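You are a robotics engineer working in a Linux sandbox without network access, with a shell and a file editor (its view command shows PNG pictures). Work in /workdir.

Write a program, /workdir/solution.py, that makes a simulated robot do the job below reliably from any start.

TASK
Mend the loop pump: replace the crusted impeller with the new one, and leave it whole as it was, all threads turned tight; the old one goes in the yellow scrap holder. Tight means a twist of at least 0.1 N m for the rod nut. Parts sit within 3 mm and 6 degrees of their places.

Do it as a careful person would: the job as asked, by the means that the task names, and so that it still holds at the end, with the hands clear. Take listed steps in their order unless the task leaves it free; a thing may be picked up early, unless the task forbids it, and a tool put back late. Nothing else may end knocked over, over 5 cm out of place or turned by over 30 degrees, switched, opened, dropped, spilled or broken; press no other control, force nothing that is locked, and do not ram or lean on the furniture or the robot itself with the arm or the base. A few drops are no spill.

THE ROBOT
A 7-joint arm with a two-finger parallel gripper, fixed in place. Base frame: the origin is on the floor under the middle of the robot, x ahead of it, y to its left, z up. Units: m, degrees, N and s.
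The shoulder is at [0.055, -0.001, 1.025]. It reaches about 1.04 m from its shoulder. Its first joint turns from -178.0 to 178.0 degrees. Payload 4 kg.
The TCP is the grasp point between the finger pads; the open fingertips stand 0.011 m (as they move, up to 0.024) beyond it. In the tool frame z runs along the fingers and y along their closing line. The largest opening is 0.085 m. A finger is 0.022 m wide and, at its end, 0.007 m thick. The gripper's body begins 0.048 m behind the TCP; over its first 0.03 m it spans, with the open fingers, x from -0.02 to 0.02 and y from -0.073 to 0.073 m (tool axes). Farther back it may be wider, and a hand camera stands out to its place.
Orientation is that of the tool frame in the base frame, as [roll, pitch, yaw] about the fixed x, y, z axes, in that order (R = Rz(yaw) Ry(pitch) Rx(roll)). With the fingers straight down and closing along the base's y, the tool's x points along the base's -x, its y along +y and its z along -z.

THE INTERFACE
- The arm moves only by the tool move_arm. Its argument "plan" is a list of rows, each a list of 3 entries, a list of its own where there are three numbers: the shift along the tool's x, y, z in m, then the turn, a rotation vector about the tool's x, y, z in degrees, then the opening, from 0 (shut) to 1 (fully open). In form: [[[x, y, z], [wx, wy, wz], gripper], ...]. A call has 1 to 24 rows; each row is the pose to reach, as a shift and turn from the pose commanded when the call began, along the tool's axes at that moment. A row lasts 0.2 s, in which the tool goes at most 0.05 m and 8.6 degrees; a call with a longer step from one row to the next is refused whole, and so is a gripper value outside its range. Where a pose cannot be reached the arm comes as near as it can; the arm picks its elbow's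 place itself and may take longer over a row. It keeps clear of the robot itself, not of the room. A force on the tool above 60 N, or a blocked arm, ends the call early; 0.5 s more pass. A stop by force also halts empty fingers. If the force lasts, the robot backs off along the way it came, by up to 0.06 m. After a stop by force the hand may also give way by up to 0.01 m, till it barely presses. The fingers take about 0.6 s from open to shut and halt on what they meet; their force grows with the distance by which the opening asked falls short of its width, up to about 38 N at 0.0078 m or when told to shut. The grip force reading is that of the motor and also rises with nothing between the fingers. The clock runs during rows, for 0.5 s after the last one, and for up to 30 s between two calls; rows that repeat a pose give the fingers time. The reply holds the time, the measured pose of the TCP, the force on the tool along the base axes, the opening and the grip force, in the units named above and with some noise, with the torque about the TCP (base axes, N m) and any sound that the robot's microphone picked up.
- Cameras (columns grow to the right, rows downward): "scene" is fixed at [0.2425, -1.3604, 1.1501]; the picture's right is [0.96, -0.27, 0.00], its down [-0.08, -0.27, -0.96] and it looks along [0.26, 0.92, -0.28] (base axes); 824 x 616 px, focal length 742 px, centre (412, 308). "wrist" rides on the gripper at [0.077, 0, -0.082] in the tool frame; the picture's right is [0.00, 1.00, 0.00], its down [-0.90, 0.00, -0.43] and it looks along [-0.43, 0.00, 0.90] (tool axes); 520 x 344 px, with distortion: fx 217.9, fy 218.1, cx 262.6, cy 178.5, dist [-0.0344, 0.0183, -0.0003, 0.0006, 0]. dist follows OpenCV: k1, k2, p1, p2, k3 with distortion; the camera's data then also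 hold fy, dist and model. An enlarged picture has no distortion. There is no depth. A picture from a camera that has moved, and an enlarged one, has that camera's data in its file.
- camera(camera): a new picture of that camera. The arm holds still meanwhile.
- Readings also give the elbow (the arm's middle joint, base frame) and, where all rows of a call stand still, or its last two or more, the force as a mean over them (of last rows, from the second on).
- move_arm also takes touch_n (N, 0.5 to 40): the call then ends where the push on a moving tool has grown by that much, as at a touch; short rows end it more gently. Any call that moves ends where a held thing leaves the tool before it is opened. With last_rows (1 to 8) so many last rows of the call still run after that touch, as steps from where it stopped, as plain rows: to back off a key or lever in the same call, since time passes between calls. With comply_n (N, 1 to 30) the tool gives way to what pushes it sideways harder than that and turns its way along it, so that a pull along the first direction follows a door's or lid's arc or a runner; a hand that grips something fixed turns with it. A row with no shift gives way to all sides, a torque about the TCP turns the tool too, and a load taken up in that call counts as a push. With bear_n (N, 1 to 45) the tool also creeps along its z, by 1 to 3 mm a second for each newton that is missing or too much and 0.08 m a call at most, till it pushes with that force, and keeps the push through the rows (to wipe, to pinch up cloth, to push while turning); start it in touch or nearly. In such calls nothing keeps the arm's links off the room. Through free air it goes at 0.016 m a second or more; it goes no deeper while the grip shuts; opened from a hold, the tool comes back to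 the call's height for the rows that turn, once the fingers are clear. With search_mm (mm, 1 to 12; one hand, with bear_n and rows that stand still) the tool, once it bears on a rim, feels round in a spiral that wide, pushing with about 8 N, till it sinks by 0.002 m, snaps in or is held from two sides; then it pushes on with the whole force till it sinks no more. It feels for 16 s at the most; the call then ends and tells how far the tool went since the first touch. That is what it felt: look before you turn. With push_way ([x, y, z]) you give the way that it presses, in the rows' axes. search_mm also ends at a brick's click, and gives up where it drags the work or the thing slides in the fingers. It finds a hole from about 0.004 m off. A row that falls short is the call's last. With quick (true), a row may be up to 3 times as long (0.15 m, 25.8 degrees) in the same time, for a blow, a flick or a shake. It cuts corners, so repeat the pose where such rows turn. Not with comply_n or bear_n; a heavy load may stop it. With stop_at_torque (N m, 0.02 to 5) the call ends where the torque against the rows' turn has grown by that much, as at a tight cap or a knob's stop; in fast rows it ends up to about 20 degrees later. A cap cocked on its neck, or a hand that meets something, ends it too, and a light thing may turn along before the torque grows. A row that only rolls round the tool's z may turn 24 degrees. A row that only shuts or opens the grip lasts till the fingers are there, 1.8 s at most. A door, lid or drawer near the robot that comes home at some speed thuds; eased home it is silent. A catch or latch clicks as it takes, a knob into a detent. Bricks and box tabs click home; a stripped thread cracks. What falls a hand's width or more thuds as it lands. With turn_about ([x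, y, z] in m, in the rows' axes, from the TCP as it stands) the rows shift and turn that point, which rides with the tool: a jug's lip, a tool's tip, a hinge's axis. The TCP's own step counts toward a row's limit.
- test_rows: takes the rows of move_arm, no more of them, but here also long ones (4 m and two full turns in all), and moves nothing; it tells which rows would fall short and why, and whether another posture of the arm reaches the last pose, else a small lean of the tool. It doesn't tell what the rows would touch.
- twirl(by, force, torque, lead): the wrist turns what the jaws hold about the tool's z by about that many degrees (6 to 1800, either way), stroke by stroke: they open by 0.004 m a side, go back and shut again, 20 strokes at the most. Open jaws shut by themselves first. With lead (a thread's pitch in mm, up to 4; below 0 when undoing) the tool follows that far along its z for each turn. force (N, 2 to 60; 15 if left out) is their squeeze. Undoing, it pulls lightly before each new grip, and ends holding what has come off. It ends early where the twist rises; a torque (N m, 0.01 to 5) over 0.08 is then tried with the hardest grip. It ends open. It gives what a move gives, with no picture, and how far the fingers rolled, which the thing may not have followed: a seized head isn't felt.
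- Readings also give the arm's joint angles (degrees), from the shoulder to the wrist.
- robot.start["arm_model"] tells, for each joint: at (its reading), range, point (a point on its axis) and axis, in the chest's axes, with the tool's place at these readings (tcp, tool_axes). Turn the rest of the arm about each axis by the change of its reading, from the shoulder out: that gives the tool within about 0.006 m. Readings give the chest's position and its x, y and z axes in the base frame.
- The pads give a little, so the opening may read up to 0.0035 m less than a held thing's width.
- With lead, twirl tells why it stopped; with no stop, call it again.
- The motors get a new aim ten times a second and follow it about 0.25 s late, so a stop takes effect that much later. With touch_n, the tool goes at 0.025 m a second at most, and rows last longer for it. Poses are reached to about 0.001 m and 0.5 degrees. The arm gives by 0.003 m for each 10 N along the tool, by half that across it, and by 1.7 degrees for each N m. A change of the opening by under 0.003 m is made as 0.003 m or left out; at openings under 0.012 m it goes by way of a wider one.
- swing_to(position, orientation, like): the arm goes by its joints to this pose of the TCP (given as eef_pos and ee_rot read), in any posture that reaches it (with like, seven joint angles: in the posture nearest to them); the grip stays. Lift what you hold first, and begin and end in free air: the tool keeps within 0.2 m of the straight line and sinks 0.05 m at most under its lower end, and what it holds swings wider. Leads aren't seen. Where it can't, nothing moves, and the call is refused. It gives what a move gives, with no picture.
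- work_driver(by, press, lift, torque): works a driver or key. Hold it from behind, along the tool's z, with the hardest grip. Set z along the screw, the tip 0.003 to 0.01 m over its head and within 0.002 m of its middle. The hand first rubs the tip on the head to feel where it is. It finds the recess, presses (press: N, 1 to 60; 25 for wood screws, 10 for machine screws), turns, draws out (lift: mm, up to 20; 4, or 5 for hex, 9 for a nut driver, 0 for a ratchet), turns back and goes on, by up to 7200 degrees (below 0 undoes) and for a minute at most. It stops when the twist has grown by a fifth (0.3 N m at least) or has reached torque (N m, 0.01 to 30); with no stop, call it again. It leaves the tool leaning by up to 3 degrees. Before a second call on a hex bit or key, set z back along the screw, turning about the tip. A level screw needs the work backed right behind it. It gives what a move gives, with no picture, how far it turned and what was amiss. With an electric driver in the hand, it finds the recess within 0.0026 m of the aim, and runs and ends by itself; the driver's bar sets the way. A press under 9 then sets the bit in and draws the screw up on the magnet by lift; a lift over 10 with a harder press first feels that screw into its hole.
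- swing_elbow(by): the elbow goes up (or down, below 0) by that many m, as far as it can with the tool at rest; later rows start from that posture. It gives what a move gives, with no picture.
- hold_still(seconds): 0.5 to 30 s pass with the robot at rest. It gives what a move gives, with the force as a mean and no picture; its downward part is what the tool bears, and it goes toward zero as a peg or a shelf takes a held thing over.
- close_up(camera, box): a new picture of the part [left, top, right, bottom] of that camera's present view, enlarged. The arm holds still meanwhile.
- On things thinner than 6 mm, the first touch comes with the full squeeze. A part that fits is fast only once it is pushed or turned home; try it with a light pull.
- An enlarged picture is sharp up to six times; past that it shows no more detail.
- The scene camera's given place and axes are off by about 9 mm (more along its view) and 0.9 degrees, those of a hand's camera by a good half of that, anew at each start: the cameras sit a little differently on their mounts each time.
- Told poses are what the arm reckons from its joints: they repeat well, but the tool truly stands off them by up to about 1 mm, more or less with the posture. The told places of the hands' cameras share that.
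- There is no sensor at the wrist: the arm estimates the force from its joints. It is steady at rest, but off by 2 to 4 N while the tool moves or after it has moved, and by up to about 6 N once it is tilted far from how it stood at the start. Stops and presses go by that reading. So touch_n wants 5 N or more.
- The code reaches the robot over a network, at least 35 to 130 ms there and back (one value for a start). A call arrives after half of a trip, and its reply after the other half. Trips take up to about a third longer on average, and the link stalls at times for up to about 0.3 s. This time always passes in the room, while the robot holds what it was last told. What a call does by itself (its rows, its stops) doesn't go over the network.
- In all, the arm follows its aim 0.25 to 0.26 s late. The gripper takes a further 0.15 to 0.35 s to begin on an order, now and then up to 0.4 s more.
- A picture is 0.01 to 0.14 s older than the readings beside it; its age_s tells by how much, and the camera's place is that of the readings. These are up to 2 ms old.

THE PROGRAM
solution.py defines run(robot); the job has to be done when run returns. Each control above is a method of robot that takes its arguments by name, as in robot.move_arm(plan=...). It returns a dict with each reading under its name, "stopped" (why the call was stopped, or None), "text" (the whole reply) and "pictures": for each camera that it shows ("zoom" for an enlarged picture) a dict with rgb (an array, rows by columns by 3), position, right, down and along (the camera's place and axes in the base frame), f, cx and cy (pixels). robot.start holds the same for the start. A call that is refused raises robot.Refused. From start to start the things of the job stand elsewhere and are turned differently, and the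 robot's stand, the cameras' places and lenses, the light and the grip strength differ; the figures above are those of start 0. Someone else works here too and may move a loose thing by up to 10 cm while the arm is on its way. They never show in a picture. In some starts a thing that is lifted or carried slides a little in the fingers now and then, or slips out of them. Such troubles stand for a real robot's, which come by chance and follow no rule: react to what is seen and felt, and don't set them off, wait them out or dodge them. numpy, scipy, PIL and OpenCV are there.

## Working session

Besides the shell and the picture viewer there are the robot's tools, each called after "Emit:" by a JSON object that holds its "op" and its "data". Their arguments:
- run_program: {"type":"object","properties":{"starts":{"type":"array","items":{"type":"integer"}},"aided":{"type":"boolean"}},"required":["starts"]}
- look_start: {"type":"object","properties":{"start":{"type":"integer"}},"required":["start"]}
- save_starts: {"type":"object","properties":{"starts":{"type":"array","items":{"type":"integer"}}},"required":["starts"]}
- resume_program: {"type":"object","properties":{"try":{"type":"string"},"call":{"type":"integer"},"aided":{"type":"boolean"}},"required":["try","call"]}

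Start 0 reads:
clock: 0.0
eef_pos: [0.0574, -0.3715, 1.1618]
ee_rot: [-180.0, 0.0, 180.0]
force: [0.0, 0.0, 0.0]
moment: [0.0, 0.0, 0.0]
finger_gap: 0.085
grasp_force: 0.1
joint angles: [-73.9, 7.8, 20.3, 77.1, -2.8, 95.5, -86.3]
elbow: [0.0709, -0.059, 1.4412]
chest position: [0.0, 0.0001, 1.0246]
chest axes: [[1.0, 0.0, 0.0], [0.0, 1.0, 0.0], [0.0, 0.0, 1.0]]
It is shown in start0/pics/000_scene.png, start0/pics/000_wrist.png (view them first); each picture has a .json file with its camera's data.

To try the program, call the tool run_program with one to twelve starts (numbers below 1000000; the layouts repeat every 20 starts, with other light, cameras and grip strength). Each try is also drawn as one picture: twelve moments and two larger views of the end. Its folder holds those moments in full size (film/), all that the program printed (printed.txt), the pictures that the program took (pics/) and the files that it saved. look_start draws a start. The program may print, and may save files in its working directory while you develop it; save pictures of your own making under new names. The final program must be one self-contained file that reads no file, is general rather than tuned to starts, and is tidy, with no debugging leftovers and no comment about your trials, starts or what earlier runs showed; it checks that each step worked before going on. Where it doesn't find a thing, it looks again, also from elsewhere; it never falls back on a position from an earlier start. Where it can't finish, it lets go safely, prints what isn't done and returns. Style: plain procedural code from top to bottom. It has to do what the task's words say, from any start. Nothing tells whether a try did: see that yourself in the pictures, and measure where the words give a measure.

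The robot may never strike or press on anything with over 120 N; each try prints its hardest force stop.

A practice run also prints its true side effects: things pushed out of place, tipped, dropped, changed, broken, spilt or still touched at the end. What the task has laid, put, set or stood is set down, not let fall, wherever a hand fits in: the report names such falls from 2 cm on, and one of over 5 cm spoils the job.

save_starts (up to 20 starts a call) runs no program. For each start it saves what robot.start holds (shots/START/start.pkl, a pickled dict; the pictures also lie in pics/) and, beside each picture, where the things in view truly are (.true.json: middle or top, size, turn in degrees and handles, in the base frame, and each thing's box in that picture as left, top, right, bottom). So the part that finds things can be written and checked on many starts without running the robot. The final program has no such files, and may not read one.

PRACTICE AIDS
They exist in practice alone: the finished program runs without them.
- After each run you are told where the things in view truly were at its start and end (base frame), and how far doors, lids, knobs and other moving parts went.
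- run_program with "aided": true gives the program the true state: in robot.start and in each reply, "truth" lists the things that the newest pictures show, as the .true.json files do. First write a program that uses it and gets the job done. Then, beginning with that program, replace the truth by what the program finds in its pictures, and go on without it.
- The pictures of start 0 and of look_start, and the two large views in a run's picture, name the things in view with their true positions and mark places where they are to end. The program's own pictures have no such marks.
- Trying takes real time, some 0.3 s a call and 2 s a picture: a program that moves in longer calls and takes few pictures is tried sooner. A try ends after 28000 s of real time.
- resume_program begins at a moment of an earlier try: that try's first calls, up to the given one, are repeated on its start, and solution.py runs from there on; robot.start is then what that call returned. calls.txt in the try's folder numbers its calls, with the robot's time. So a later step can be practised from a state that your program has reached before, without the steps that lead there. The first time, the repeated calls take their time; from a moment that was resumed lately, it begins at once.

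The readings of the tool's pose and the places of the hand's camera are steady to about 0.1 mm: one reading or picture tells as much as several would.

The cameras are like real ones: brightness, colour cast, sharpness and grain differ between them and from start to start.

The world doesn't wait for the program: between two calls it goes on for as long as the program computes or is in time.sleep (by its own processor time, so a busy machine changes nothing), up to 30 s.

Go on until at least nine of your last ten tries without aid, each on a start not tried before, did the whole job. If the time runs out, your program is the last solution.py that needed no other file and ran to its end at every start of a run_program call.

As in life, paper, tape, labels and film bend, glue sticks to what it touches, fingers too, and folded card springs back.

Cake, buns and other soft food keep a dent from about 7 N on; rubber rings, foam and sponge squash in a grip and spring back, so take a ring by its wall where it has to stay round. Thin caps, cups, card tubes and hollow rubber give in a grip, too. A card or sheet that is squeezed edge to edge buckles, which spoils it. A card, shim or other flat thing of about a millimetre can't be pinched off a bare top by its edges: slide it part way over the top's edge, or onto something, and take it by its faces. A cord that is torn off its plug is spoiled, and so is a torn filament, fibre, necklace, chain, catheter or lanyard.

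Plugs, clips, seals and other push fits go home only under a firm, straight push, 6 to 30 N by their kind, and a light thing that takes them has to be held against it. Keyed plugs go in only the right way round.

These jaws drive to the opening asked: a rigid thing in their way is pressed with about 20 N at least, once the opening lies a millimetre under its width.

```bash
cd /workdir && ls -laR . | head -50 && cat start0/pics/*.json; nproc; free -g; python3 -c "import cv2, scipy, numpy; print(cv2.__version__, scipy.__version__, numpy.__version__)"
```

```text
.:
total 16
drwxr-xr-x  4 agent agent 4096 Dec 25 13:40 .
drwxr-xr-x 22 root  root  4096 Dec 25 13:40 ..
drwxr-xr-x  2 agent agent 4096 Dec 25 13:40 pics
drwxr-xr-x  3 agent agent 4096 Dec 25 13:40 start0

./pics:
total 8
drwxr-xr-x 2 agent agent 4096 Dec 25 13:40 .
drwxr-xr-x 4 agent agent 4096 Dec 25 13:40 ..

./start0:
total 12
drwxr-xr-x 3 agent agent 4096 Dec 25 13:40 .
drwxr-xr-x 4 agent agent 4096 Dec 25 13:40 ..
drwxr-xr-x 2 agent agent 4096 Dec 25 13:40 pics

./start0/pics:
total 1044
drwxr-xr-x 2 agent agent   4096 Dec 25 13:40 .
drwxr-xr-x 3 agent agent   4096 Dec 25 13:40 ..
-rw-r--r-- 1 agent agent    199 Jan  1  1970 000_scene.json
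-rw-r--r-- 1 agent agent 805224 Jan  1  1970 000_scene.png
-rw-r--r-- 1 agent agent    272 Jan  1  1970 000_wrist.json
-rw-r--r-- 1 agent agent 243958 Jan  1  1970 000_wrist.png
{"position": [0.2425, -1.3604, 1.1501], "right": [0.9623, -0.2719, 0.0], "down": [-0.0758, -0.2683, -0.9604], "along": [0.2611, 0.9242, -0.2788], "f": 742.0, "cx": 412.0, "cy": 308.0, "age_s": 0.043}{"position": [-0.0187, -0.3727, 1.2442], "right": [0.0004, 1.0, 0.0002], "down": [0.9023, -0.0004, 0.431], "along": [0.431, -0.0, -0.9023], "f": 217.9, "cx": 262.6, "cy": 178.5, "fy": 218.1, "dist": [-0.0344, 0.0183, -0.0003, 0.0006, 0], "model": "radial", "age_s": 0.028}2
               total        used        free      shared  buff/cache   available
Mem:               3           0           3           0           0           3
Swap:              0           0           0
4.12.0 1.16.1 2.3.5
```

View /workdir/start0/pics/000_scene.png

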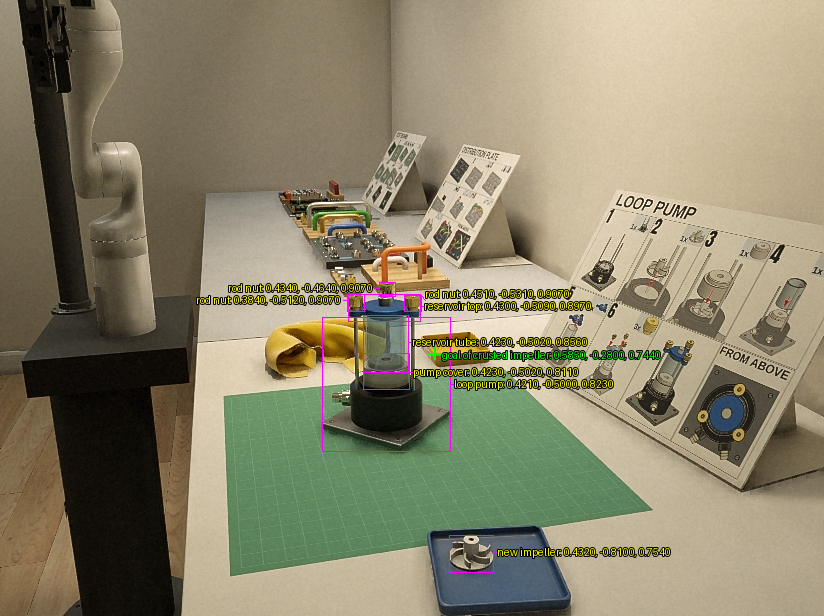

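View /workdir/start0/pics/000_wrist.png

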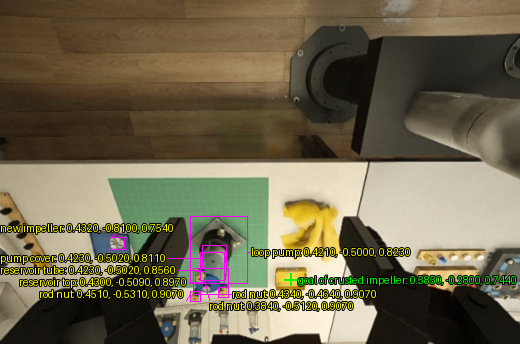

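Emit:
{"op": "save_starts", "data": {"starts": [0,1,2,3,4,5,6,7,8,9,10,11,12,13,14,15,16,17,18,19]}}

```text
shots/0: start.pkl, pics/000_scene.true.json, pics/000_wrist.true.json
shots/1: start.pkl, pics/000_scene.true.json, pics/000_wrist.true.json
shots/2: start.pkl, pics/000_scene.true.json, pics/000_wrist.true.json
shots/3: start.pkl, pics/000_scene.true.json, pics/000_wrist.true.json
shots/4: start.pkl, pics/000_scene.true.json, pics/000_wrist.true.json
shots/5: start.pkl, pics/000_scene.true.json, pics/000_wrist.true.json
shots/6: start.pkl, pics/000_scene.true.json, pics/000_wrist.true.json
shots/7: start.pkl, pics/000_scene.true.json, pics/000_wrist.true.json
shots/8: start.pkl, pics/000_scene.true.json, pics/000_wrist.true.json
shots/9: start.pkl, pics/000_scene.true.json, pics/000_wrist.true.json
shots/10: start.pkl, pics/000_scene.true.json, pics/000_wrist.true.json
shots/11: start.pkl, pics/000_scene.true.json, pics/000_wrist.true.json
shots/12: start.pkl, pics/000_scene.true.json, pics/000_wrist.true.json
shots/13: start.pkl, pics/000_scene.true.json, pics/000_wrist.true.json
shots/14: start.pkl, pics/000_scene.true.json, pics/000_wrist.true.json
shots/15: start.pkl, pics/000_scene.true.json, pics/000_wrist.true.json
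shots/16: start.pkl, pics/000_scene.true.json, pics/000_wrist.true.json
shots/17: start.pkl, pics/000_scene.true.json, pics/000_wrist.true.json
shots/18: start.pkl, pics/000_scene.true.json, pics/000_wrist.true.json
shots/19: start.pkl, pics/000_scene.true.json, pics/000_wrist.true.json
```

Emit:
{"op": "look_start", "data": {"start": 1}}

```text
clock: 0.0
eef_pos: [0.2394, -0.3698, 1.1223]
ee_rot: [180.0, 0.1, -179.9]
force: [0.0, 0.0, 0.0]
moment: [0.0, 0.0, 0.0]
finger_gap: 0.0853
grasp_force: 0.0
joint angles: [-47.8, 13.3, 22.3, 77.8, -5.1, 89.7, -110.5]
elbow: [0.123, -0.0779, 1.4341]
chest position: [0.0001, 0.0001, 1.0248]
chest axes: [[1.0, 0.0004, 0.0], [-0.0004, 1.0, 0.0], [0.0, 0.0, 1.0]]
pictures: runs/002_start1/pics/000_scene.png, runs/002_start1/pics/000_wrist.png
```

```bash
cd /workdir && cat shots/0/pics/000_scene.true.json; echo; cat shots/0/pics/000_wrist.true.json; echo; python3 -c "
import pickle
d=pickle.load(open('shots/0/start.pkl','rb'))
for k,v in d.items():
    if k=='pictures':
        for c,p in v.items(): print(c,{a:(b if a!='rgb' else b.shape) for a,b in p.items()})
    else: print(k,v)
"
python3 -c "
from PIL import Image
import glob
for j,rng in enumerate([range(0,6),range(6,12),range(12,20)]):
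    ims=[Image.open(f'shots/{i}/pics/000_scene.png').convert('RGB').resize((618,462)) for i in rng]
    W=Image.new('RGB',(618*3,462*((len(ims)+2)//3)))
    for k,im in enumerate(ims): W.paste(im,(618*(k%3),462*(k//3)))
    W.save(f'pics/sc{j}.png')
ims=[Image.open(f'shots/{i}/pics/000_wrist.png').convert('RGB') for i in range(20)]
W=Image.new('RGB',(520*4,344*5))
for k,im in enumerate(ims): W.paste(im,(520*(k%4),344*(k//4)))
W.save('pics/wr.png')
"
```

```text
{"time_s": 0.0, "things": [{"name": "loop pump", "centre": [0.421, -0.5, 0.823], "size": [0.12, 0.126, 0.166], "yaw": -136.0, "tilt": 0, "foot_top_z": [0.74, 0.906], "box": [322, 317, 450, 451]}, {"name": "new impeller", "centre": [0.432, -0.81, 0.754], "size": [0.04, 0.04, 0.02], "yaw": -100.0, "tilt": 0, "foot_top_z": [0.744, 0.764], "box": [449, 535, 493, 572]}, {"name": "pump cover", "centre": [0.423, -0.502, 0.811], "size": [0.058, 0.058, 0.033], "yaw": -136.0, "tilt": 0, "foot_top_z": [0.795, 0.828], "box": [363, 353, 409, 389]}, {"name": "reservoir tube", "centre": [0.423, -0.502, 0.856], "size": [0.056, 0.056, 0.07], "yaw": -136.0, "tilt": 0, "foot_top_z": [0.821, 0.891], "box": [363, 315, 408, 372]}, {"name": "reservoir top", "centre": [0.43, -0.509, 0.897], "size": [0.086, 0.078, 0.025], "yaw": -136.0, "tilt": 0, "foot_top_z": [0.885, 0.91], "box": [348, 294, 420, 321]}, {"name": "rod nut", "centre": [0.451, -0.531, 0.907], "size": [0.02, 0.02, 0.016], "yaw": -136.0, "tilt": 0, "foot_top_z": [0.899, 0.915], "box": [404, 295, 421, 311]}, {"name": "rod nut", "centre": [0.434, -0.464, 0.907], "size": [0.02, 0.02, 0.016], "yaw": -136.0, "tilt": 0, "foot_top_z": [0.899, 0.915], "box": [379, 282, 395, 296]}, {"name": "rod nut", "centre": [0.384, -0.512, 0.907], "size": [0.02, 0.02, 0.016], "yaw": -136.0, "tilt":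 0, "foot_top_z": [0.899, 0.915], "box": [347, 294, 364, 311]}, {"name": "yellow scrap holder", "top": [0.585, -0.28, 0.744], "size": [0.09, 0.08], "yaw": -90.0}]}
{"time_s": 0.0, "things": [{"name": "loop pump", "centre": [0.421, -0.5, 0.823], "size": [0.12, 0.126, 0.166], "yaw": -136.0, "tilt": 0, "foot_top_z": [0.74, 0.906], "box": [190, 216, 247, 283]}, {"name": "new impeller", "centre": [0.432, -0.81, 0.754], "size": [0.04, 0.04, 0.02], "yaw": -100.0, "tilt": 0, "foot_top_z": [0.744, 0.764], "box": [109, 237, 124, 249]}, {"name": "pump cover", "centre": [0.423, -0.502, 0.811], "size": [0.058, 0.058, 0.033], "yaw": -136.0, "tilt": 0, "foot_top_z": [0.795, 0.828], "box": [202, 245, 226, 268]}, {"name": "reservoir tube", "centre": [0.423, -0.502, 0.856], "size": [0.056, 0.056, 0.07], "yaw": -136.0, "tilt": 0, "foot_top_z": [0.821, 0.891], "box": [200, 252, 224, 280]}, {"name": "reservoir top", "centre": [0.43, -0.509, 0.897], "size": [0.086, 0.078, 0.025], "yaw": -136.0, "tilt": 0, "foot_top_z": [0.885, 0.91], "box": [193, 268, 228, 294]}, {"name": "rod nut", "centre": [0.451, -0.531, 0.907], "size": [0.02, 0.02, 0.016], "yaw": -136.0, "tilt": 0, "foot_top_z": [0.899, 0.915], "box": [190, 291, 200, 301]}, {"name": "rod nut", "centre": [0.434, -0.464, 0.907], "size": [0.02, 0.02, 0.016], "yaw": -136.0, "tilt": 0, "foot_top_z": [0.899, 0.915], "box": [218, 287, 228, 297]}, {"name": "rod nut", "centre": [0.384, -0.512, 0.907], "size": [0.02, 0.02, 0.016], "yaw": -136.0, "tilt": 0, "foot_top_z": [0.899, 0.915], "box": [195, 271, 205, 282]}, {"name": "yellow scrap holder", "top": [0.585, -0.28, 0.744], "size": [0.09, 0.08], "yaw": -90.0}]}
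stopped None
text clock: 0.0
eef_pos: [0.0574, -0.3715, 1.1618]
ee_rot: [-180.0, 0.0, 180.0]
force: [0.0, 0.0, 0.0]
moment: [0.0, 0.0, 0.0]
finger_gap: 0.085
grasp_force: 0.1
joint angles: [-73.9, 7.8, 20.3, 77.1, -2.8, 95.5, -86.3]
elbow: [0.0709, -0.059, 1.4412]
chest position: [0.0, 0.0001, 1.0246]
chest axes: [[1.0, 0.0, 0.0], [0.0, 1.0, 0.0], [0.0, 0.0, 1.0]]
clock 0.0
eef_pos [0.0574, -0.3715, 1.1618]
ee_rot [-180.0, 0.0, 180.0]
force [0.0, 0.0, 0.0]
moment [0.0, 0.0, 0.0]
finger_gap 0.085
grasp_force 0.1
joint angles [-73.9, 7.8, 20.3, 77.1, -2.8, 95.5, -86.3]
elbow [0.0709, -0.059, 1.4412]
chest position [0.0, 0.0001, 1.0246]
chest axes [[1.0, 0.0, 0.0], [0.0, 1.0, 0.0], [0.0, 0.0, 1.0]]
scene {'position': array([ 0.2425, -1.3604,  1.1501]), 'right': array([ 0.9623, -0.2719,  0.    ]), 'down': array([-0.0758, -0.2683, -0.9604]), 'along': array([ 0.2611,  0.9242, -0.2788]), 'f': 742.0, 'cx': 412.0, 'cy': 308.0, 'age_s': 0.043, 'rgb': (616, 824, 3)}
wrist {'position': array([-0.0187, -0.3727,  1.2442]), 'right': array([4.e-04, 1.e+00, 2.e-04]), 'down': array([ 9.023e-01, -4.000e-04,  4.310e-01]), 'along': array([ 0.431 , -0.    , -0.9023]), 'f': 217.9, 'cx': 262.6, 'cy': 178.5, 'fy': 218.1, 'dist': array([-0.0344,  0.0183, -0.0003,  0.0006,  0.    ]), 'model': 'radial', 'age_s': 0.028, 'rgb': (344, 520, 3)}
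arm_model {'at': [-73.9, 7.85, 20.27, 77.09, -2.76, 95.55, -86.26], 'range': [[-175.0, 175.0], [-126.0, 126.0], [-175.0, 175.0], [2.0, 145.0], [-175.0, 175.0], [-117.0, 117.0], [-175.0, 175.0]], 'point': [[0.06, 0.0, -0.1284], [0.0548, -0.0015, 0.0], [0.0567, -0.0309, 0.2084], [0.071, -0.0589, 0.4165], [0.0638, -0.2664, 0.4363], [0.0572, -0.3716, 0.4465], [0.0574, -0.3716, 0.2791]], 'axis': [[0.0, 0.0, 1.0], [0.9608, 0.2773, 0.0], [-0.0379, 0.1312, -0.9906], [0.9965, -0.0696, -0.0473], [0.0648, 0.9932, -0.0964], [0.9979, -0.065, 0.0007], [-0.0007, -0.0002, 1.0]], 'slides': [False, False, False, False, False, False, False], 'tcp': [0.0575, -0.3715, 0.137], 'tool_axes': [[-1.0, -0.0003, -0.0007], [-0.0003, 1.0, 0.0002], [0.0007, 0.0002, -1.0]]}
```

View /workdir/pics/sc0.png

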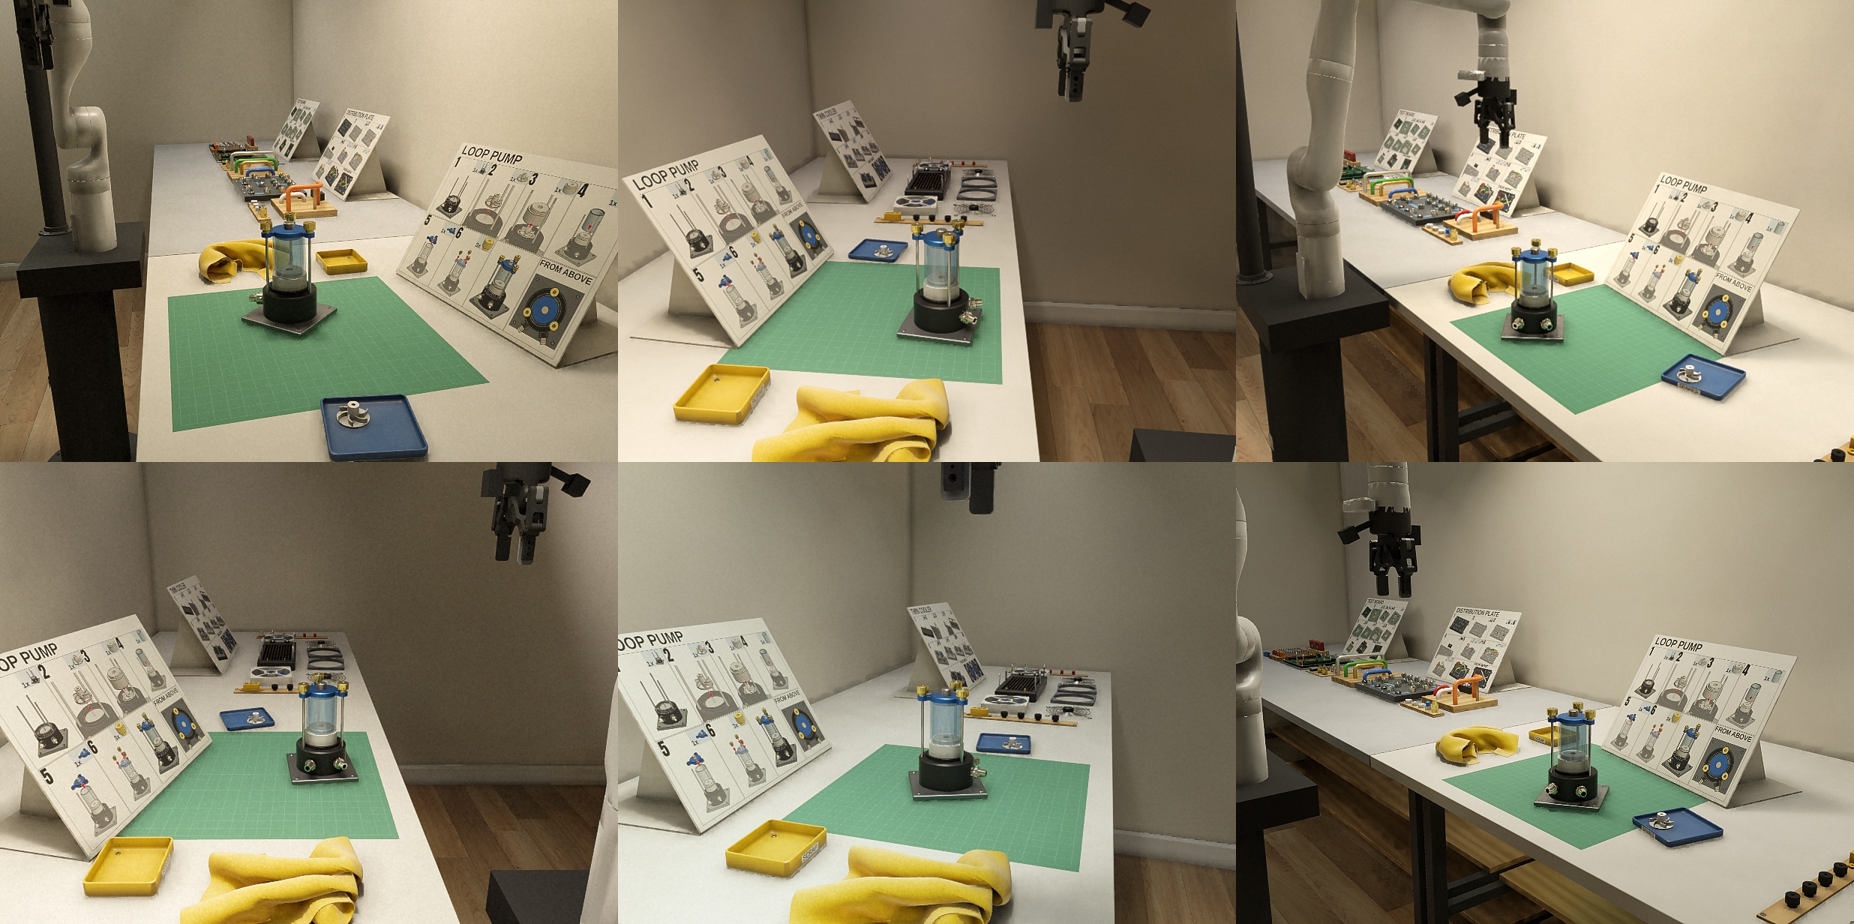

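View /workdir/pics/wr.png

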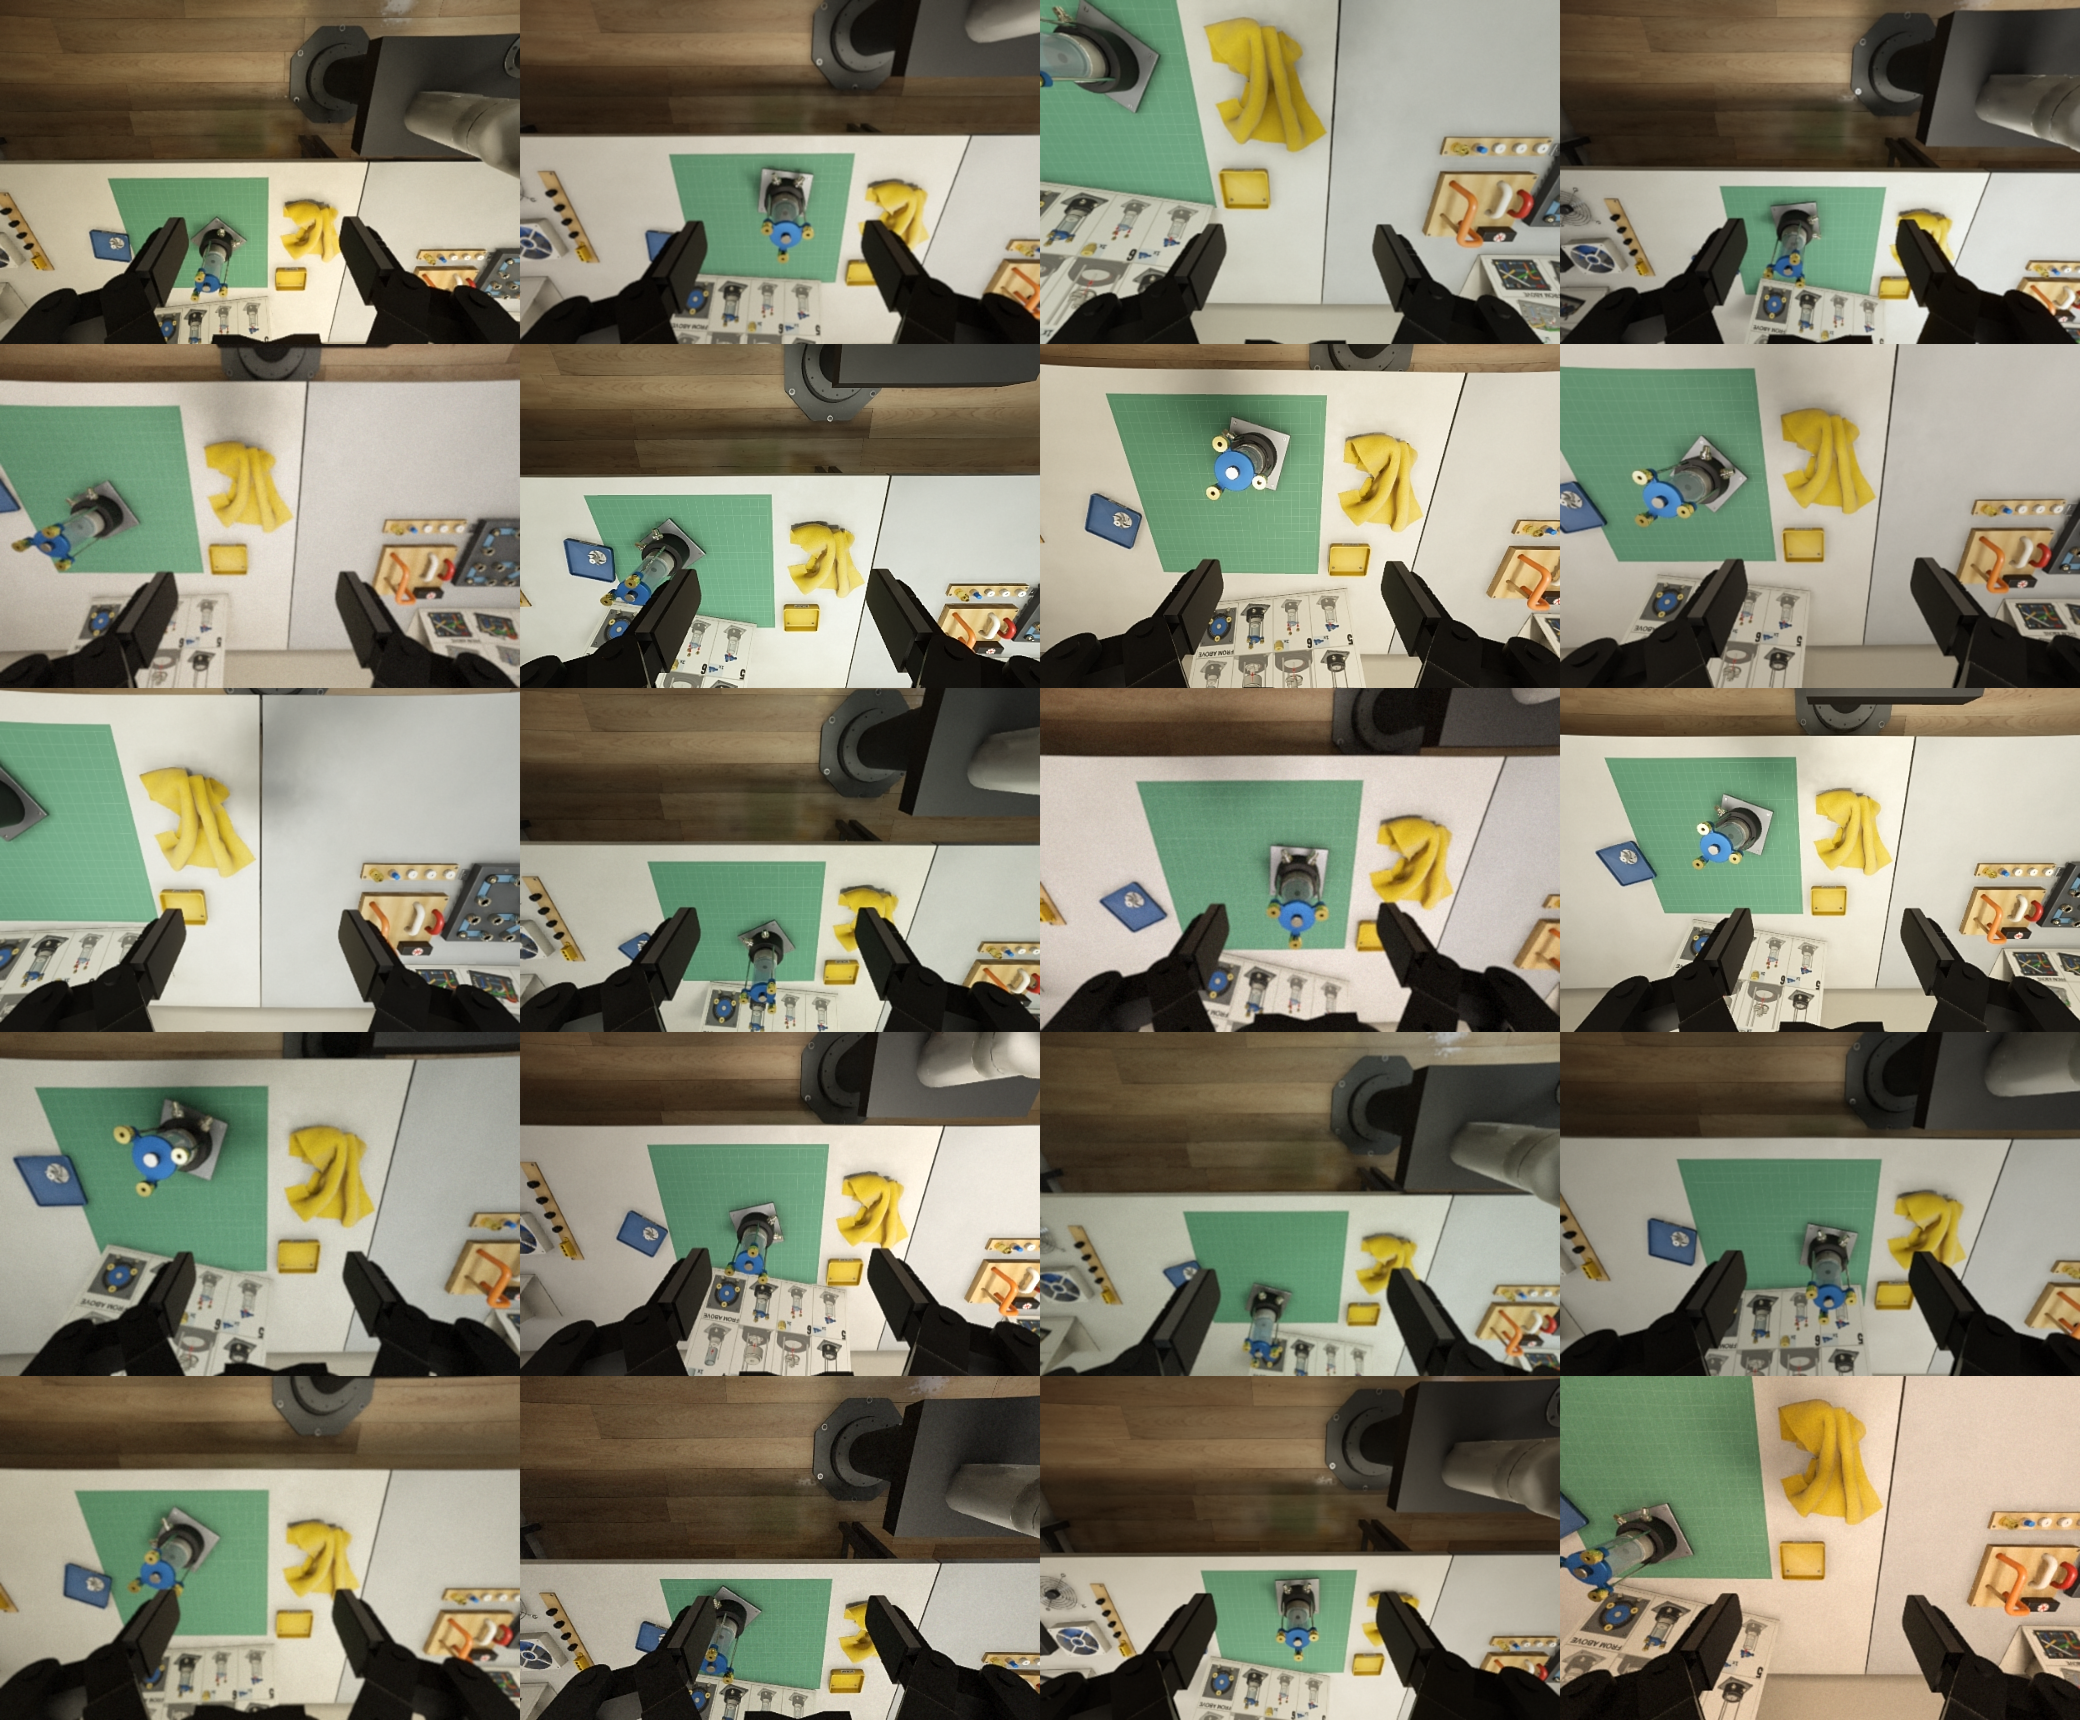

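```bash
cd /workdir && python3 -c "
import json,pickle,numpy as np
for i in range(20):
    T={}
    for c in ['scene','wrist']:
        for t in json.load(open(f'shots/{i}/pics/000_{c}.true.json'))['things']:
            T.setdefault(t['name'],t)
    d=pickle.load(open(f'shots/{i}/start.pkl','rb'))
    s=f'{i} '
    for n in ['loop pump','pump cover','new impeller','yellow scrap holder']:
        t=T.get(n)
        if t: s+=f\"{n[:6]} {t.get('centre',t.get('top'))} {t['yaw']} | \"
    print(s, d['eef_pos'], np.round(d['pictures']['scene']['position'],2), d['arm_model']['point'][1], d['chest position'], round(d['pictures']['wrist']['f']), set(T)-{'loop pump','pump cover','new impeller','yellow scrap holder','rod nut','reservoir top','reservoir tube'})
"

```

```text
0 loop p [0.421, -0.5, 0.823] -136.0 | pump c [0.423, -0.502, 0.811] -136.0 | new im [0.432, -0.81, 0.754] -100.0 | yellow [0.585, -0.28, 0.744] -90.0 |  [0.0574, -0.3715, 1.1618] [ 0.24 -1.36  1.15] [0.0548, -0.0015, 0.0] [0.0, 0.0001, 1.0246] 218 set()
1 loop p [0.417, -0.363, 0.823] -98.0 | pump c [0.42, -0.364, 0.811] -98.0 | new im [0.577, -0.665, 0.754] -98.0 | yellow [0.685, -0.13, 0.744] -90.0 |  [0.2394, -0.3698, 1.1223] [0.34 0.44 1.19] [0.056, -0.0036, 0.0] [0.0001, 0.0001, 1.0248] 218 set()
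2 loop p [0.343, -0.434, 0.823] -38.0 | pump c [0.344, -0.432, 0.811] -38.0 | new im [0.449, -0.746, 0.754] -74.0 | yellow [0.585, -0.23, 0.744] -90.0 |  [0.4468, -0.1094, 1.0716] [-0.32 -1.39  1.27] [0.0609, -0.0053, 0.0] [0.0002, -0.0001, 1.0248] 218 {'drip towel'}
3 loop p [0.377, -0.432, 0.823] -174.0 | pump c [0.378, -0.434, 0.811] -174.0 | new im [0.519, -0.679, 0.754] -71.0 | yellow [0.635, -0.13, 0.744] -90.0 |  [0.0912, -0.3651, 1.1336] [0.41 0.46 1.16] [0.0546, -0.0005, 0.0] [0.0001, -0.0, 1.025] 218 set()
4 loop p [0.496, -0.425, 0.823] -66.0 | pump c [0.499, -0.424, 0.811] -66.0 | new im [0.427, -0.674, 0.754] -82.0 | yellow [0.635, -0.13, 0.744] -90.0 |  [0.3736, -0.0436, 1.1534] [0.26 0.42 1.08] [0.0652, 0.0015, 0.0] [0.0001, 0.0002, 1.0249] 218 {'drip towel'}
5 loop p [0.504, -0.505, 0.823] -54.0 | pump c [0.506, -0.504, 0.811] -54.0 | new im [0.53, -0.697, 0.754] -105.0 | yellow [0.735, -0.18, 0.744] -90.0 |  [0.2979, -0.2296, 1.1219] [-0.24 -1.34  1.18] [0.0565, -0.0041, 0.0] [-0.0, -0.0001, 1.025] 218 {'drip towel'}
6 loop p [0.381, -0.351, 0.823] -17.0 | pump c [0.382, -0.348, 0.811] -17.0 | new im [0.533, -0.678, 0.754] -120.0 | yellow [0.635, -0.13, 0.744] -90.0 |  [0.3866, -0.2493, 1.1306] [-0.01 -1.09  1.14] [0.0582, -0.0051, 0.0] [-0.0, -0.0, 1.0247] 218 {'drip towel'}
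7 loop p [0.413, -0.276, 0.823] -138.0 | pump c [0.415, -0.278, 0.811] -138.0 | new im [0.465, -0.6, 0.754] -78.0 | yellow [0.585, -0.08, 0.744] -90.0 |  [0.3756, -0.0321, 1.1315] [-0.47 -1.01  1.26] [0.0651, 0.0016, 0.0] [0.0001, 0.0, 1.0248] 218 {'drip towel'}
8 loop p [0.444, -0.55, 0.823] -62.0 | pump c [0.446, -0.549, 0.811] -62.0 | new im [0.535, -0.755, 0.754] -90.0 | yellow [0.685, -0.23, 0.744] -90.0 |  [0.4582, -0.0457, 1.0829] [ 0.23 -1.59  1.21] [0.064, -0.0036, 0.0] [-0.0002, 0.0, 1.025] 218 {'drip towel'}
9 loop p [0.515, -0.451, 0.823] -61.0 | pump c [0.518, -0.45, 0.811] -61.0 | new im [0.533, -0.799, 0.754] -60.0 | yellow [0.635, -0.23, 0.744] -90.0 |  [0.1369, -0.4105, 1.1207] [-0.2  -1.06  1.1 ] [0.0553, -0.0026, 0.0] [0.0001, 0.0001, 1.025] 218 set()
10 loop p [0.406, -0.378, 0.823] -94.0 | pump c [0.408, -0.378, 0.811] -94.0 | new im [0.476, -0.757, 0.754] -64.0 | yellow [0.585, -0.18, 0.744] -90.0 |  [0.2708, -0.3717, 1.0792] [-0.57 -0.95  1.29] [0.0553, -0.0026, 0.0] [-0.0, -0.0001, 1.0247] 218 {'drip towel'}
11 loop p [0.42, -0.293, 0.823] -21.0 | pump c [0.421, -0.29, 0.811] -21.0 | new im [0.502, -0.606, 0.754] -75.0 | yellow [0.635, -0.08, 0.744] -90.0 |  [0.3642, -0.0947, 1.1788] [-0.07 -1.32  1.41] [0.0591, -0.0053, 0.0] [-0.0, 0.0, 1.025] 218 {'drip towel'}
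12 loop p [0.314, -0.456, 0.823] -112.0 | pump c [0.316, -0.457, 0.811] -112.0 | new im [0.376, -0.742, 0.754] -89.0 | yellow [0.585, -0.23, 0.744] -90.0 |  [0.3381, -0.3118, 1.0956] [0.36 0.31 1.31] [0.056, -0.0036, 0.0] [0.0, -0.0, 1.0247] 218 {'drip towel'}
13 loop p [0.433, -0.376, 0.823] -167.0 | pump c [0.433, -0.379, 0.811] -167.0 | new im [0.456, -0.673, 0.754] -126.0 | yellow [0.585, -0.13, 0.744] -90.0 |  [0.2187, -0.306, 1.17] [0.24 0.77 1.17] [0.0563, -0.0039, 0.0] [-0.0, 0.0, 1.0249] 218 set()
14 loop p [0.527, -0.481, 0.823] -110.0 | pump c [0.53, -0.482, 0.811] -110.0 | new im [0.415, -0.697, 0.754] -71.0 | yellow [0.585, -0.18, 0.744] -90.0 |  [0.0612, -0.3716, 1.1594] [-0.02  0.7   1.3 ] [0.0548, -0.0015, 0.0] [-0.0, -0.0001, 1.0247] 218 set()
15 loop p [0.433, -0.312, 0.823] -102.0 | pump c [0.436, -0.312, 0.811] -102.0 | new im [0.411, -0.667, 0.754] -108.0 | yellow [0.585, -0.13, 0.744] -90.0 |  [0.1982, -0.3199, 1.104] [-0.07 -1.43  1.31] [0.0551, -0.0023, 0.0] [-0.0001, -0.0002, 1.0247] 218 set()
16 loop p [0.485, -0.451, 0.823] -37.0 | pump c [0.487, -0.449, 0.811] -37.0 | new im [0.605, -0.702, 0.754] -115.0 | yellow [0.735, -0.18, 0.744] -90.0 |  [0.3698, -0.2731, 1.1312] [ 0.45 -1.26  1.15] [0.0577, -0.0048, 0.0] [0.0001, -0.0, 1.0247] 218 {'drip towel'}
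17 loop p [0.368, -0.515, 0.823] -40.0 | pump c [0.369, -0.513, 0.811] -40.0 | new im [0.464, -0.701, 0.754] -116.0 | yellow [0.635, -0.18, 0.744] -90.0 |  [0.0737, -0.3688, 1.1027] [-0.41 -1.32  1.22] [0.0546, -0.0002, 0.0] [-0.0, -0.0001, 1.0248] 218 set()
18 loop p [0.403, -0.365, 0.823] -88.0 | pump c [0.405, -0.364, 0.811] -88.0 | new im [0.553, -0.688, 0.754] -100.0 | yellow [0.685, -0.13, 0.744] -90.0 |  [0.104, -0.3619, 1.1664] [-0.14 -1.01  1.24] [0.0551, -0.0023, 0.0] [0.0002, -0.0001, 1.0248] 218 set()
19 loop p [0.527, -0.498, 0.823] -77.0 | pump c [0.53, -0.498, 0.811] -77.0 | new im [0.452, -0.697, 0.754] -64.0 | yellow [0.585, -0.18, 0.744] -90.0 |  [0.4395, -0.1356, 1.1071] [-0.34 -1.14  1.28] [0.0607, -0.0053, 0.0] [-0.0002, -0.0002, 1.0247] 218 {'drip towel'}
```

```bash
mkdir -p /workdir/dev && cd /workdir && cat > solution.py <<'EOF'
import numpy as np, json
from scipy.spatial.transform import Rotation as Ro

def run(robot):
    r = robot.start
    print(r.keys())
    print(json.dumps(r['truth']))
    r = robot.close_up(camera='scene', box=[540,180,824,400])
    r = robot.close_up(camera='scene', box=[540,290,824,500])
    r = robot.close_up(camera='scene', box=[290,275,490,455])
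    print(r['text'])
    print({k:(v if k!='rgb' else v.shape) for k,v in r['pictures']['zoom'].items()})
    r = robot.close_up(camera='scene', box=[410,510,550,616])
    r = robot.swing_to(position=[0.40,-0.50,1.0], orientation=[180,0,180])
    print(r['text'])
    r = robot.camera(camera='wrist')
    r = robot.close_up(camera='wrist', box=[160,80,360,280])
    print({k:(v if k!='rgb' else v.shape) for k,v in r['pictures']['zoom'].items()})
    r = robot.move_arm(plan=[[[0,0,0.02],[0,0,0],1.0]])
    print(r['text'], r['pictures'].keys())
    print(json.dumps(r['truth']))
    r = robot.close_up(camera='wrist', box=[160,80,360,280])
EOF
```

```text
(no output)
```

Emit:
{"op": "run_program", "data": {"starts": [0], "aided": true}}

```text
start 0: the program ran to its end; ended at 4 s after 9 calls; force stops 0; side effects: none; picture: runs/003_start0/film.png
truly, at the start (base frame, m): loop pump middle [0.421, -0.5, 0.823], turned -136.0 degrees; new impeller middle [0.432, -0.81, 0.754], turned -100.0 degrees; pump cover middle [0.423, -0.502, 0.811], turned -136.0 degrees; reservoir tube middle [0.423, -0.502, 0.856], turned -136.0 degrees; reservoir top middle [0.43, -0.509, 0.897], turned -136.0 degrees; rod nut middle [0.451, -0.531, 0.907], turned -136.0 degrees; rod nut middle [0.434, -0.464, 0.907], turned -136.0 degrees; rod nut middle [0.384, -0.512, 0.907], turned -136.0 degrees; yellow scrap holder top [0.585, -0.28, 0.744], turned -90.0 degrees
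truly, at the end (base frame, m): loop pump middle [0.421, -0.5, 0.823], turned -136.0 degrees; new impeller middle [0.432, -0.81, 0.754], turned -100.0 degrees; pump cover middle [0.423, -0.502, 0.811], turned -136.0 degrees; reservoir tube middle [0.423, -0.502, 0.856], turned -136.0 degrees; reservoir top middle [0.43, -0.509, 0.897], turned -136.0 degrees; rod nut middle [0.451, -0.531, 0.907], turned -136.0 degrees; rod nut middle [0.434, -0.464, 0.907], turned -136.0 degrees; rod nut middle [0.384, -0.512, 0.907], turned -136.0 degrees; yellow scrap holder top [0.585, -0.28, 0.744], turned -90.0 degrees; drip towel middle [0.37, -0.227, 0.76], its own corners [[0.311, -0.199, 0.741], [0.344, -0.313, 0.741], [0.413, -0.321, 0.741], [0.466, -0.112, 0.742]], 29% lying open; blue spares tray middle [0.447, -0.83, 0.746], turned -100.0 degrees; leaflet middle [0.808, -0.546, 0.873], turned -81.0 degrees
09,  1.0817]), 'right': array([2.7e-03, 1.0e+00, 4.0e-04]), 'down': array([ 0.9025, -0.0026,  0.4308]), 'along': array([ 4.308e-01, -8.000e-04, -9.025e-01]), 'f': 373.5, 'cx': 264.7, 'cy': 170.6, 'age_s': 0.054, 'rgb': (347, 520, 3)}
clock: 4.0
eef_pos: [0.4, -0.5002, 0.9805]
ee_rot: [-180.0, 0.1, 179.9]
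force: [-0.6, -0.8, 0.0]
moment: [-0.15, -0.17, -0.18]
finger_gap: 0.085
grasp_force: 0.1
joint angles: [-52.8, 43.9, 7.6, 53.0, -5.3, 83.2, -121.2]
elbow: [0.233, -0.236, 1.3269]
joints allow a turn about the tool's z of: [60.0, -320.0]
chest position: [0.0, 0.0001, 1.0246]
chest axes: [[1.0, 0.0, 0.0], [0.0, 1.0, 0.0], [0.0, 0.0, 1.0]] dict_keys([])
[{"name": "loop pump", "centre": [0.421, -0.5, 0.823], "size": [0.12, 0.126, 0.166], "yaw": -136.0, "tilt": 0, "foot_top_z": [0.74, 0.906]}, {"name": "new impeller", "centre": [0.432, -0.81, 0.754], "size": [0.04, 0.04, 0.02], "yaw": -100.0, "tilt": 0, "foot_top_z": [0.744, 0.764]}, {"name": "pump cover", "centre": [0.423, -0.502, 0.811], "size": [0.058, 0.058, 0.033], "yaw": -136.0, "tilt": 0, "foot_top_z": [0.795, 0.828]}, {"name": "reservoir tube", "centre": [0.423, -0.502, 0.856], "size": [0.056, 0.056, 0.07], "yaw": -136.0, "tilt": 0, "foot_top_z": [0.821, 0.891]}, {"name": "reservoir top", "centre": [0.43, -0.509, 0.897], "size": [0.086, 0.078, 0.025], "yaw": -136.0, "tilt": 0, "foot_top_z": [0.885, 0.91]}, {"name": "rod nut", "centre": [0.451, -0.531, 0.907], "size": [0.02, 0.02, 0.016], "yaw": -136.0, "tilt": 0, "foot_top_z": [0.899, 0.915]}, {"name": "rod nut", "centre": [0.434, -0.464, 0.907], "size": [0.02, 0.02, 0.016], "yaw": -136.0, "tilt": 0, "foot_top_z": [0.899, 0.915]}, {"name": "rod nut", "centre": [0.384, -0.512, 0.907], "size": [0.02, 0.02, 0.016], "yaw": -136.0, "tilt": 0, "foot_top_z": [0.899, 0.915]}, {"name": "yellow scrap holder", "top": [0.585, -0.28, 0.744], "size": [0.09, 0.08], "yaw": -90.0}, {"name": "drip towel", "centre": [0.37, -0.227, 0.76], "corners": [[0.304, -0.188, 0.748], [0.302, -0.313, 0.751], [0.48, -0.275, 0.771], [0.466, -0.112, 0.742]], "top_z": 0.797, "own_corners": [[0.311, -0.199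, 0.741], [0.344, -0.313, 0.741], [0.413, -0.321, 0.741], [0.466, -0.112, 0.742]], "lies_open": 0.29}, {"name": "blue spares tray", "centre": [0.447, -0.83, 0.746], "size": [0.11, 0.11, 0.012], "yaw": -100.0, "tilt": 0, "foot_top_z": [0.74, 0.752]}, {"name": "leaflet", "centre": [0.808, -0.546, 0.873], "size": [0.42, 0.193, 0.265], "yaw": -81.0, "tilt": 0, "foot_top_z": [0.74, 1.005]}]
```

```bash
cd /workdir && ls -R runs/003_start0; cat runs/003_start0/calls.txt; cut -c1-400 runs/003_start0/printed.txt
```

```text
runs/003_start0:
calls.txt
film
film.png
pics
printed.txt
solution.py

runs/003_start0/film:
00_0s.png
01_0s.png
02_0s.png
03_0s.png
04_0s.png
05_0s.png
06_4s.png
07_4s.png
08_4s.png
09_4s.png
10_4s.png
11_4s.png

runs/003_start0/pics:
000_scene.json
000_scene.png
000_wrist.json
000_wrist.png
001_zoom.json
001_zoom.png
002_zoom.json
002_zoom.png
003_zoom.json
003_zoom.png
004_zoom.json
004_zoom.png
006_wrist.json
006_wrist.png
007_zoom.json
007_zoom.png
009_zoom.json
009_zoom.png
1 0.1 s close_up
2 0.2 s close_up
3 0.3 s close_up
4 0.3 s close_up
5 3.0 s swing_to
6 3.1 s camera
7 3.2 s close_up
8 4.0 s move_arm
9 4.0 s close_up
dict_keys(['stopped', 'text', 'clock', 'eef_pos', 'ee_rot', 'force', 'moment', 'finger_gap', 'grasp_force', 'joint angles', 'elbow', 'chest position', 'chest axes', 'truth', 'pictures', 'arm_model'])
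[{"name": "loop pump", "centre": [0.421, -0.5, 0.823], "size": [0.12, 0.126, 0.166], "yaw": -136.0, "tilt": 0, "foot_top_z": [0.74, 0.906]}, {"name": "new impeller", "centre": [0.432, -0.81, 0.754], "size": [0.04, 0.04, 0.02], "yaw": -100.0, "tilt": 0, "foot_top_z": [0.744, 0.764]}, {"name": "pump cover", "centre": [0.423, -0.502, 0.811], "size": [0.058, 0.058, 0.033], "yaw": -136.0, "tilt": 0, "f
3.42 times; it has an f, cx and cy of its own
{'position': array([ 0.2425, -1.3604,  1.1501]), 'right': array([ 0.9623, -0.2719,  0.    ]), 'down': array([-0.0758, -0.2683, -0.9604]), 'along': array([ 0.2611,  0.9242, -0.2788]), 'f': 2539.2, 'cx': 487.3, 'cy': 112.9, 'age_s': 0.037, 'rgb': (616, 824, 3)}
clock: 3.0
eef_pos: [0.4002, -0.5, 0.9995]
ee_rot: [-180.0, 0.0, 179.9]
force: [-0.3, -1.9, 0.7]
moment: [0.12, -0.18, -0.03]
finger_gap: 0.085
grasp_force: 0.0
joint angles: [-52.9, 43.7, 7.4, 50.1, -5.2, 86.5, -121.5]
elbow: [0.231, -0.2359, 1.3289]
chest position: [0.0, 0.0001, 1.0246]
chest axes: [[1.0, 0.0, 0.0], [0.0, 1.0, 0.0], [0.0, 0.0, 1.0]]
{'position': array([ 0.3237, -0.5009,  1.0817]), 'right': array([2.7e-03, 1.0e+00, 4.0e-04]), 'down': array([ 0.9025, -0.0026,  0.4308]), 'along': array([ 4.308e-01, -8.000e-04, -9.025e-01]), 'f': 373.5, 'cx': 264.7, 'cy': 170.6, 'age_s': 0.054, 'rgb': (347, 520, 3)}
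clock: 4.0
eef_pos: [0.4, -0.5002, 0.9805]
ee_rot: [-180.0, 0.1, 179.9]
force: [-0.6, -0.8, 0.0]
moment: [-0.15, -0.17, -0.18]
finger_gap: 0.085
grasp_force: 0.1
joint angles: [-52.8, 43.9, 7.6, 53.0, -5.3, 83.2, -121.2]
elbow: [0.233, -0.236, 1.3269]
joints allow a turn about the tool's z of: [60.0, -320.0]
chest position: [0.0, 0.0001, 1.0246]
chest axes: [[1.0, 0.0, 0.0], [0.0, 1.0, 0.0], [0.0, 0.0, 1.0]] dict_keys([])
[{"name": "loop pump", "centre": [0.421, -0.5, 0.823], "size": [0.12, 0.126, 0.166], "yaw": -136.0, "tilt": 0, "foot_top_z": [0.74, 0.906]}, {"name": "new impeller", "centre": [0.432, -0.81, 0.754], "size": [0.04, 0.04, 0.02], "yaw": -100.0, "tilt": 0, "foot_top_z": [0.744, 0.764]}, {"name": "pump cover", "centre": [0.423, -0.502, 0.811], "size": [0.058, 0.058, 0.033], "yaw": -136.0, "tilt": 0, "f
```

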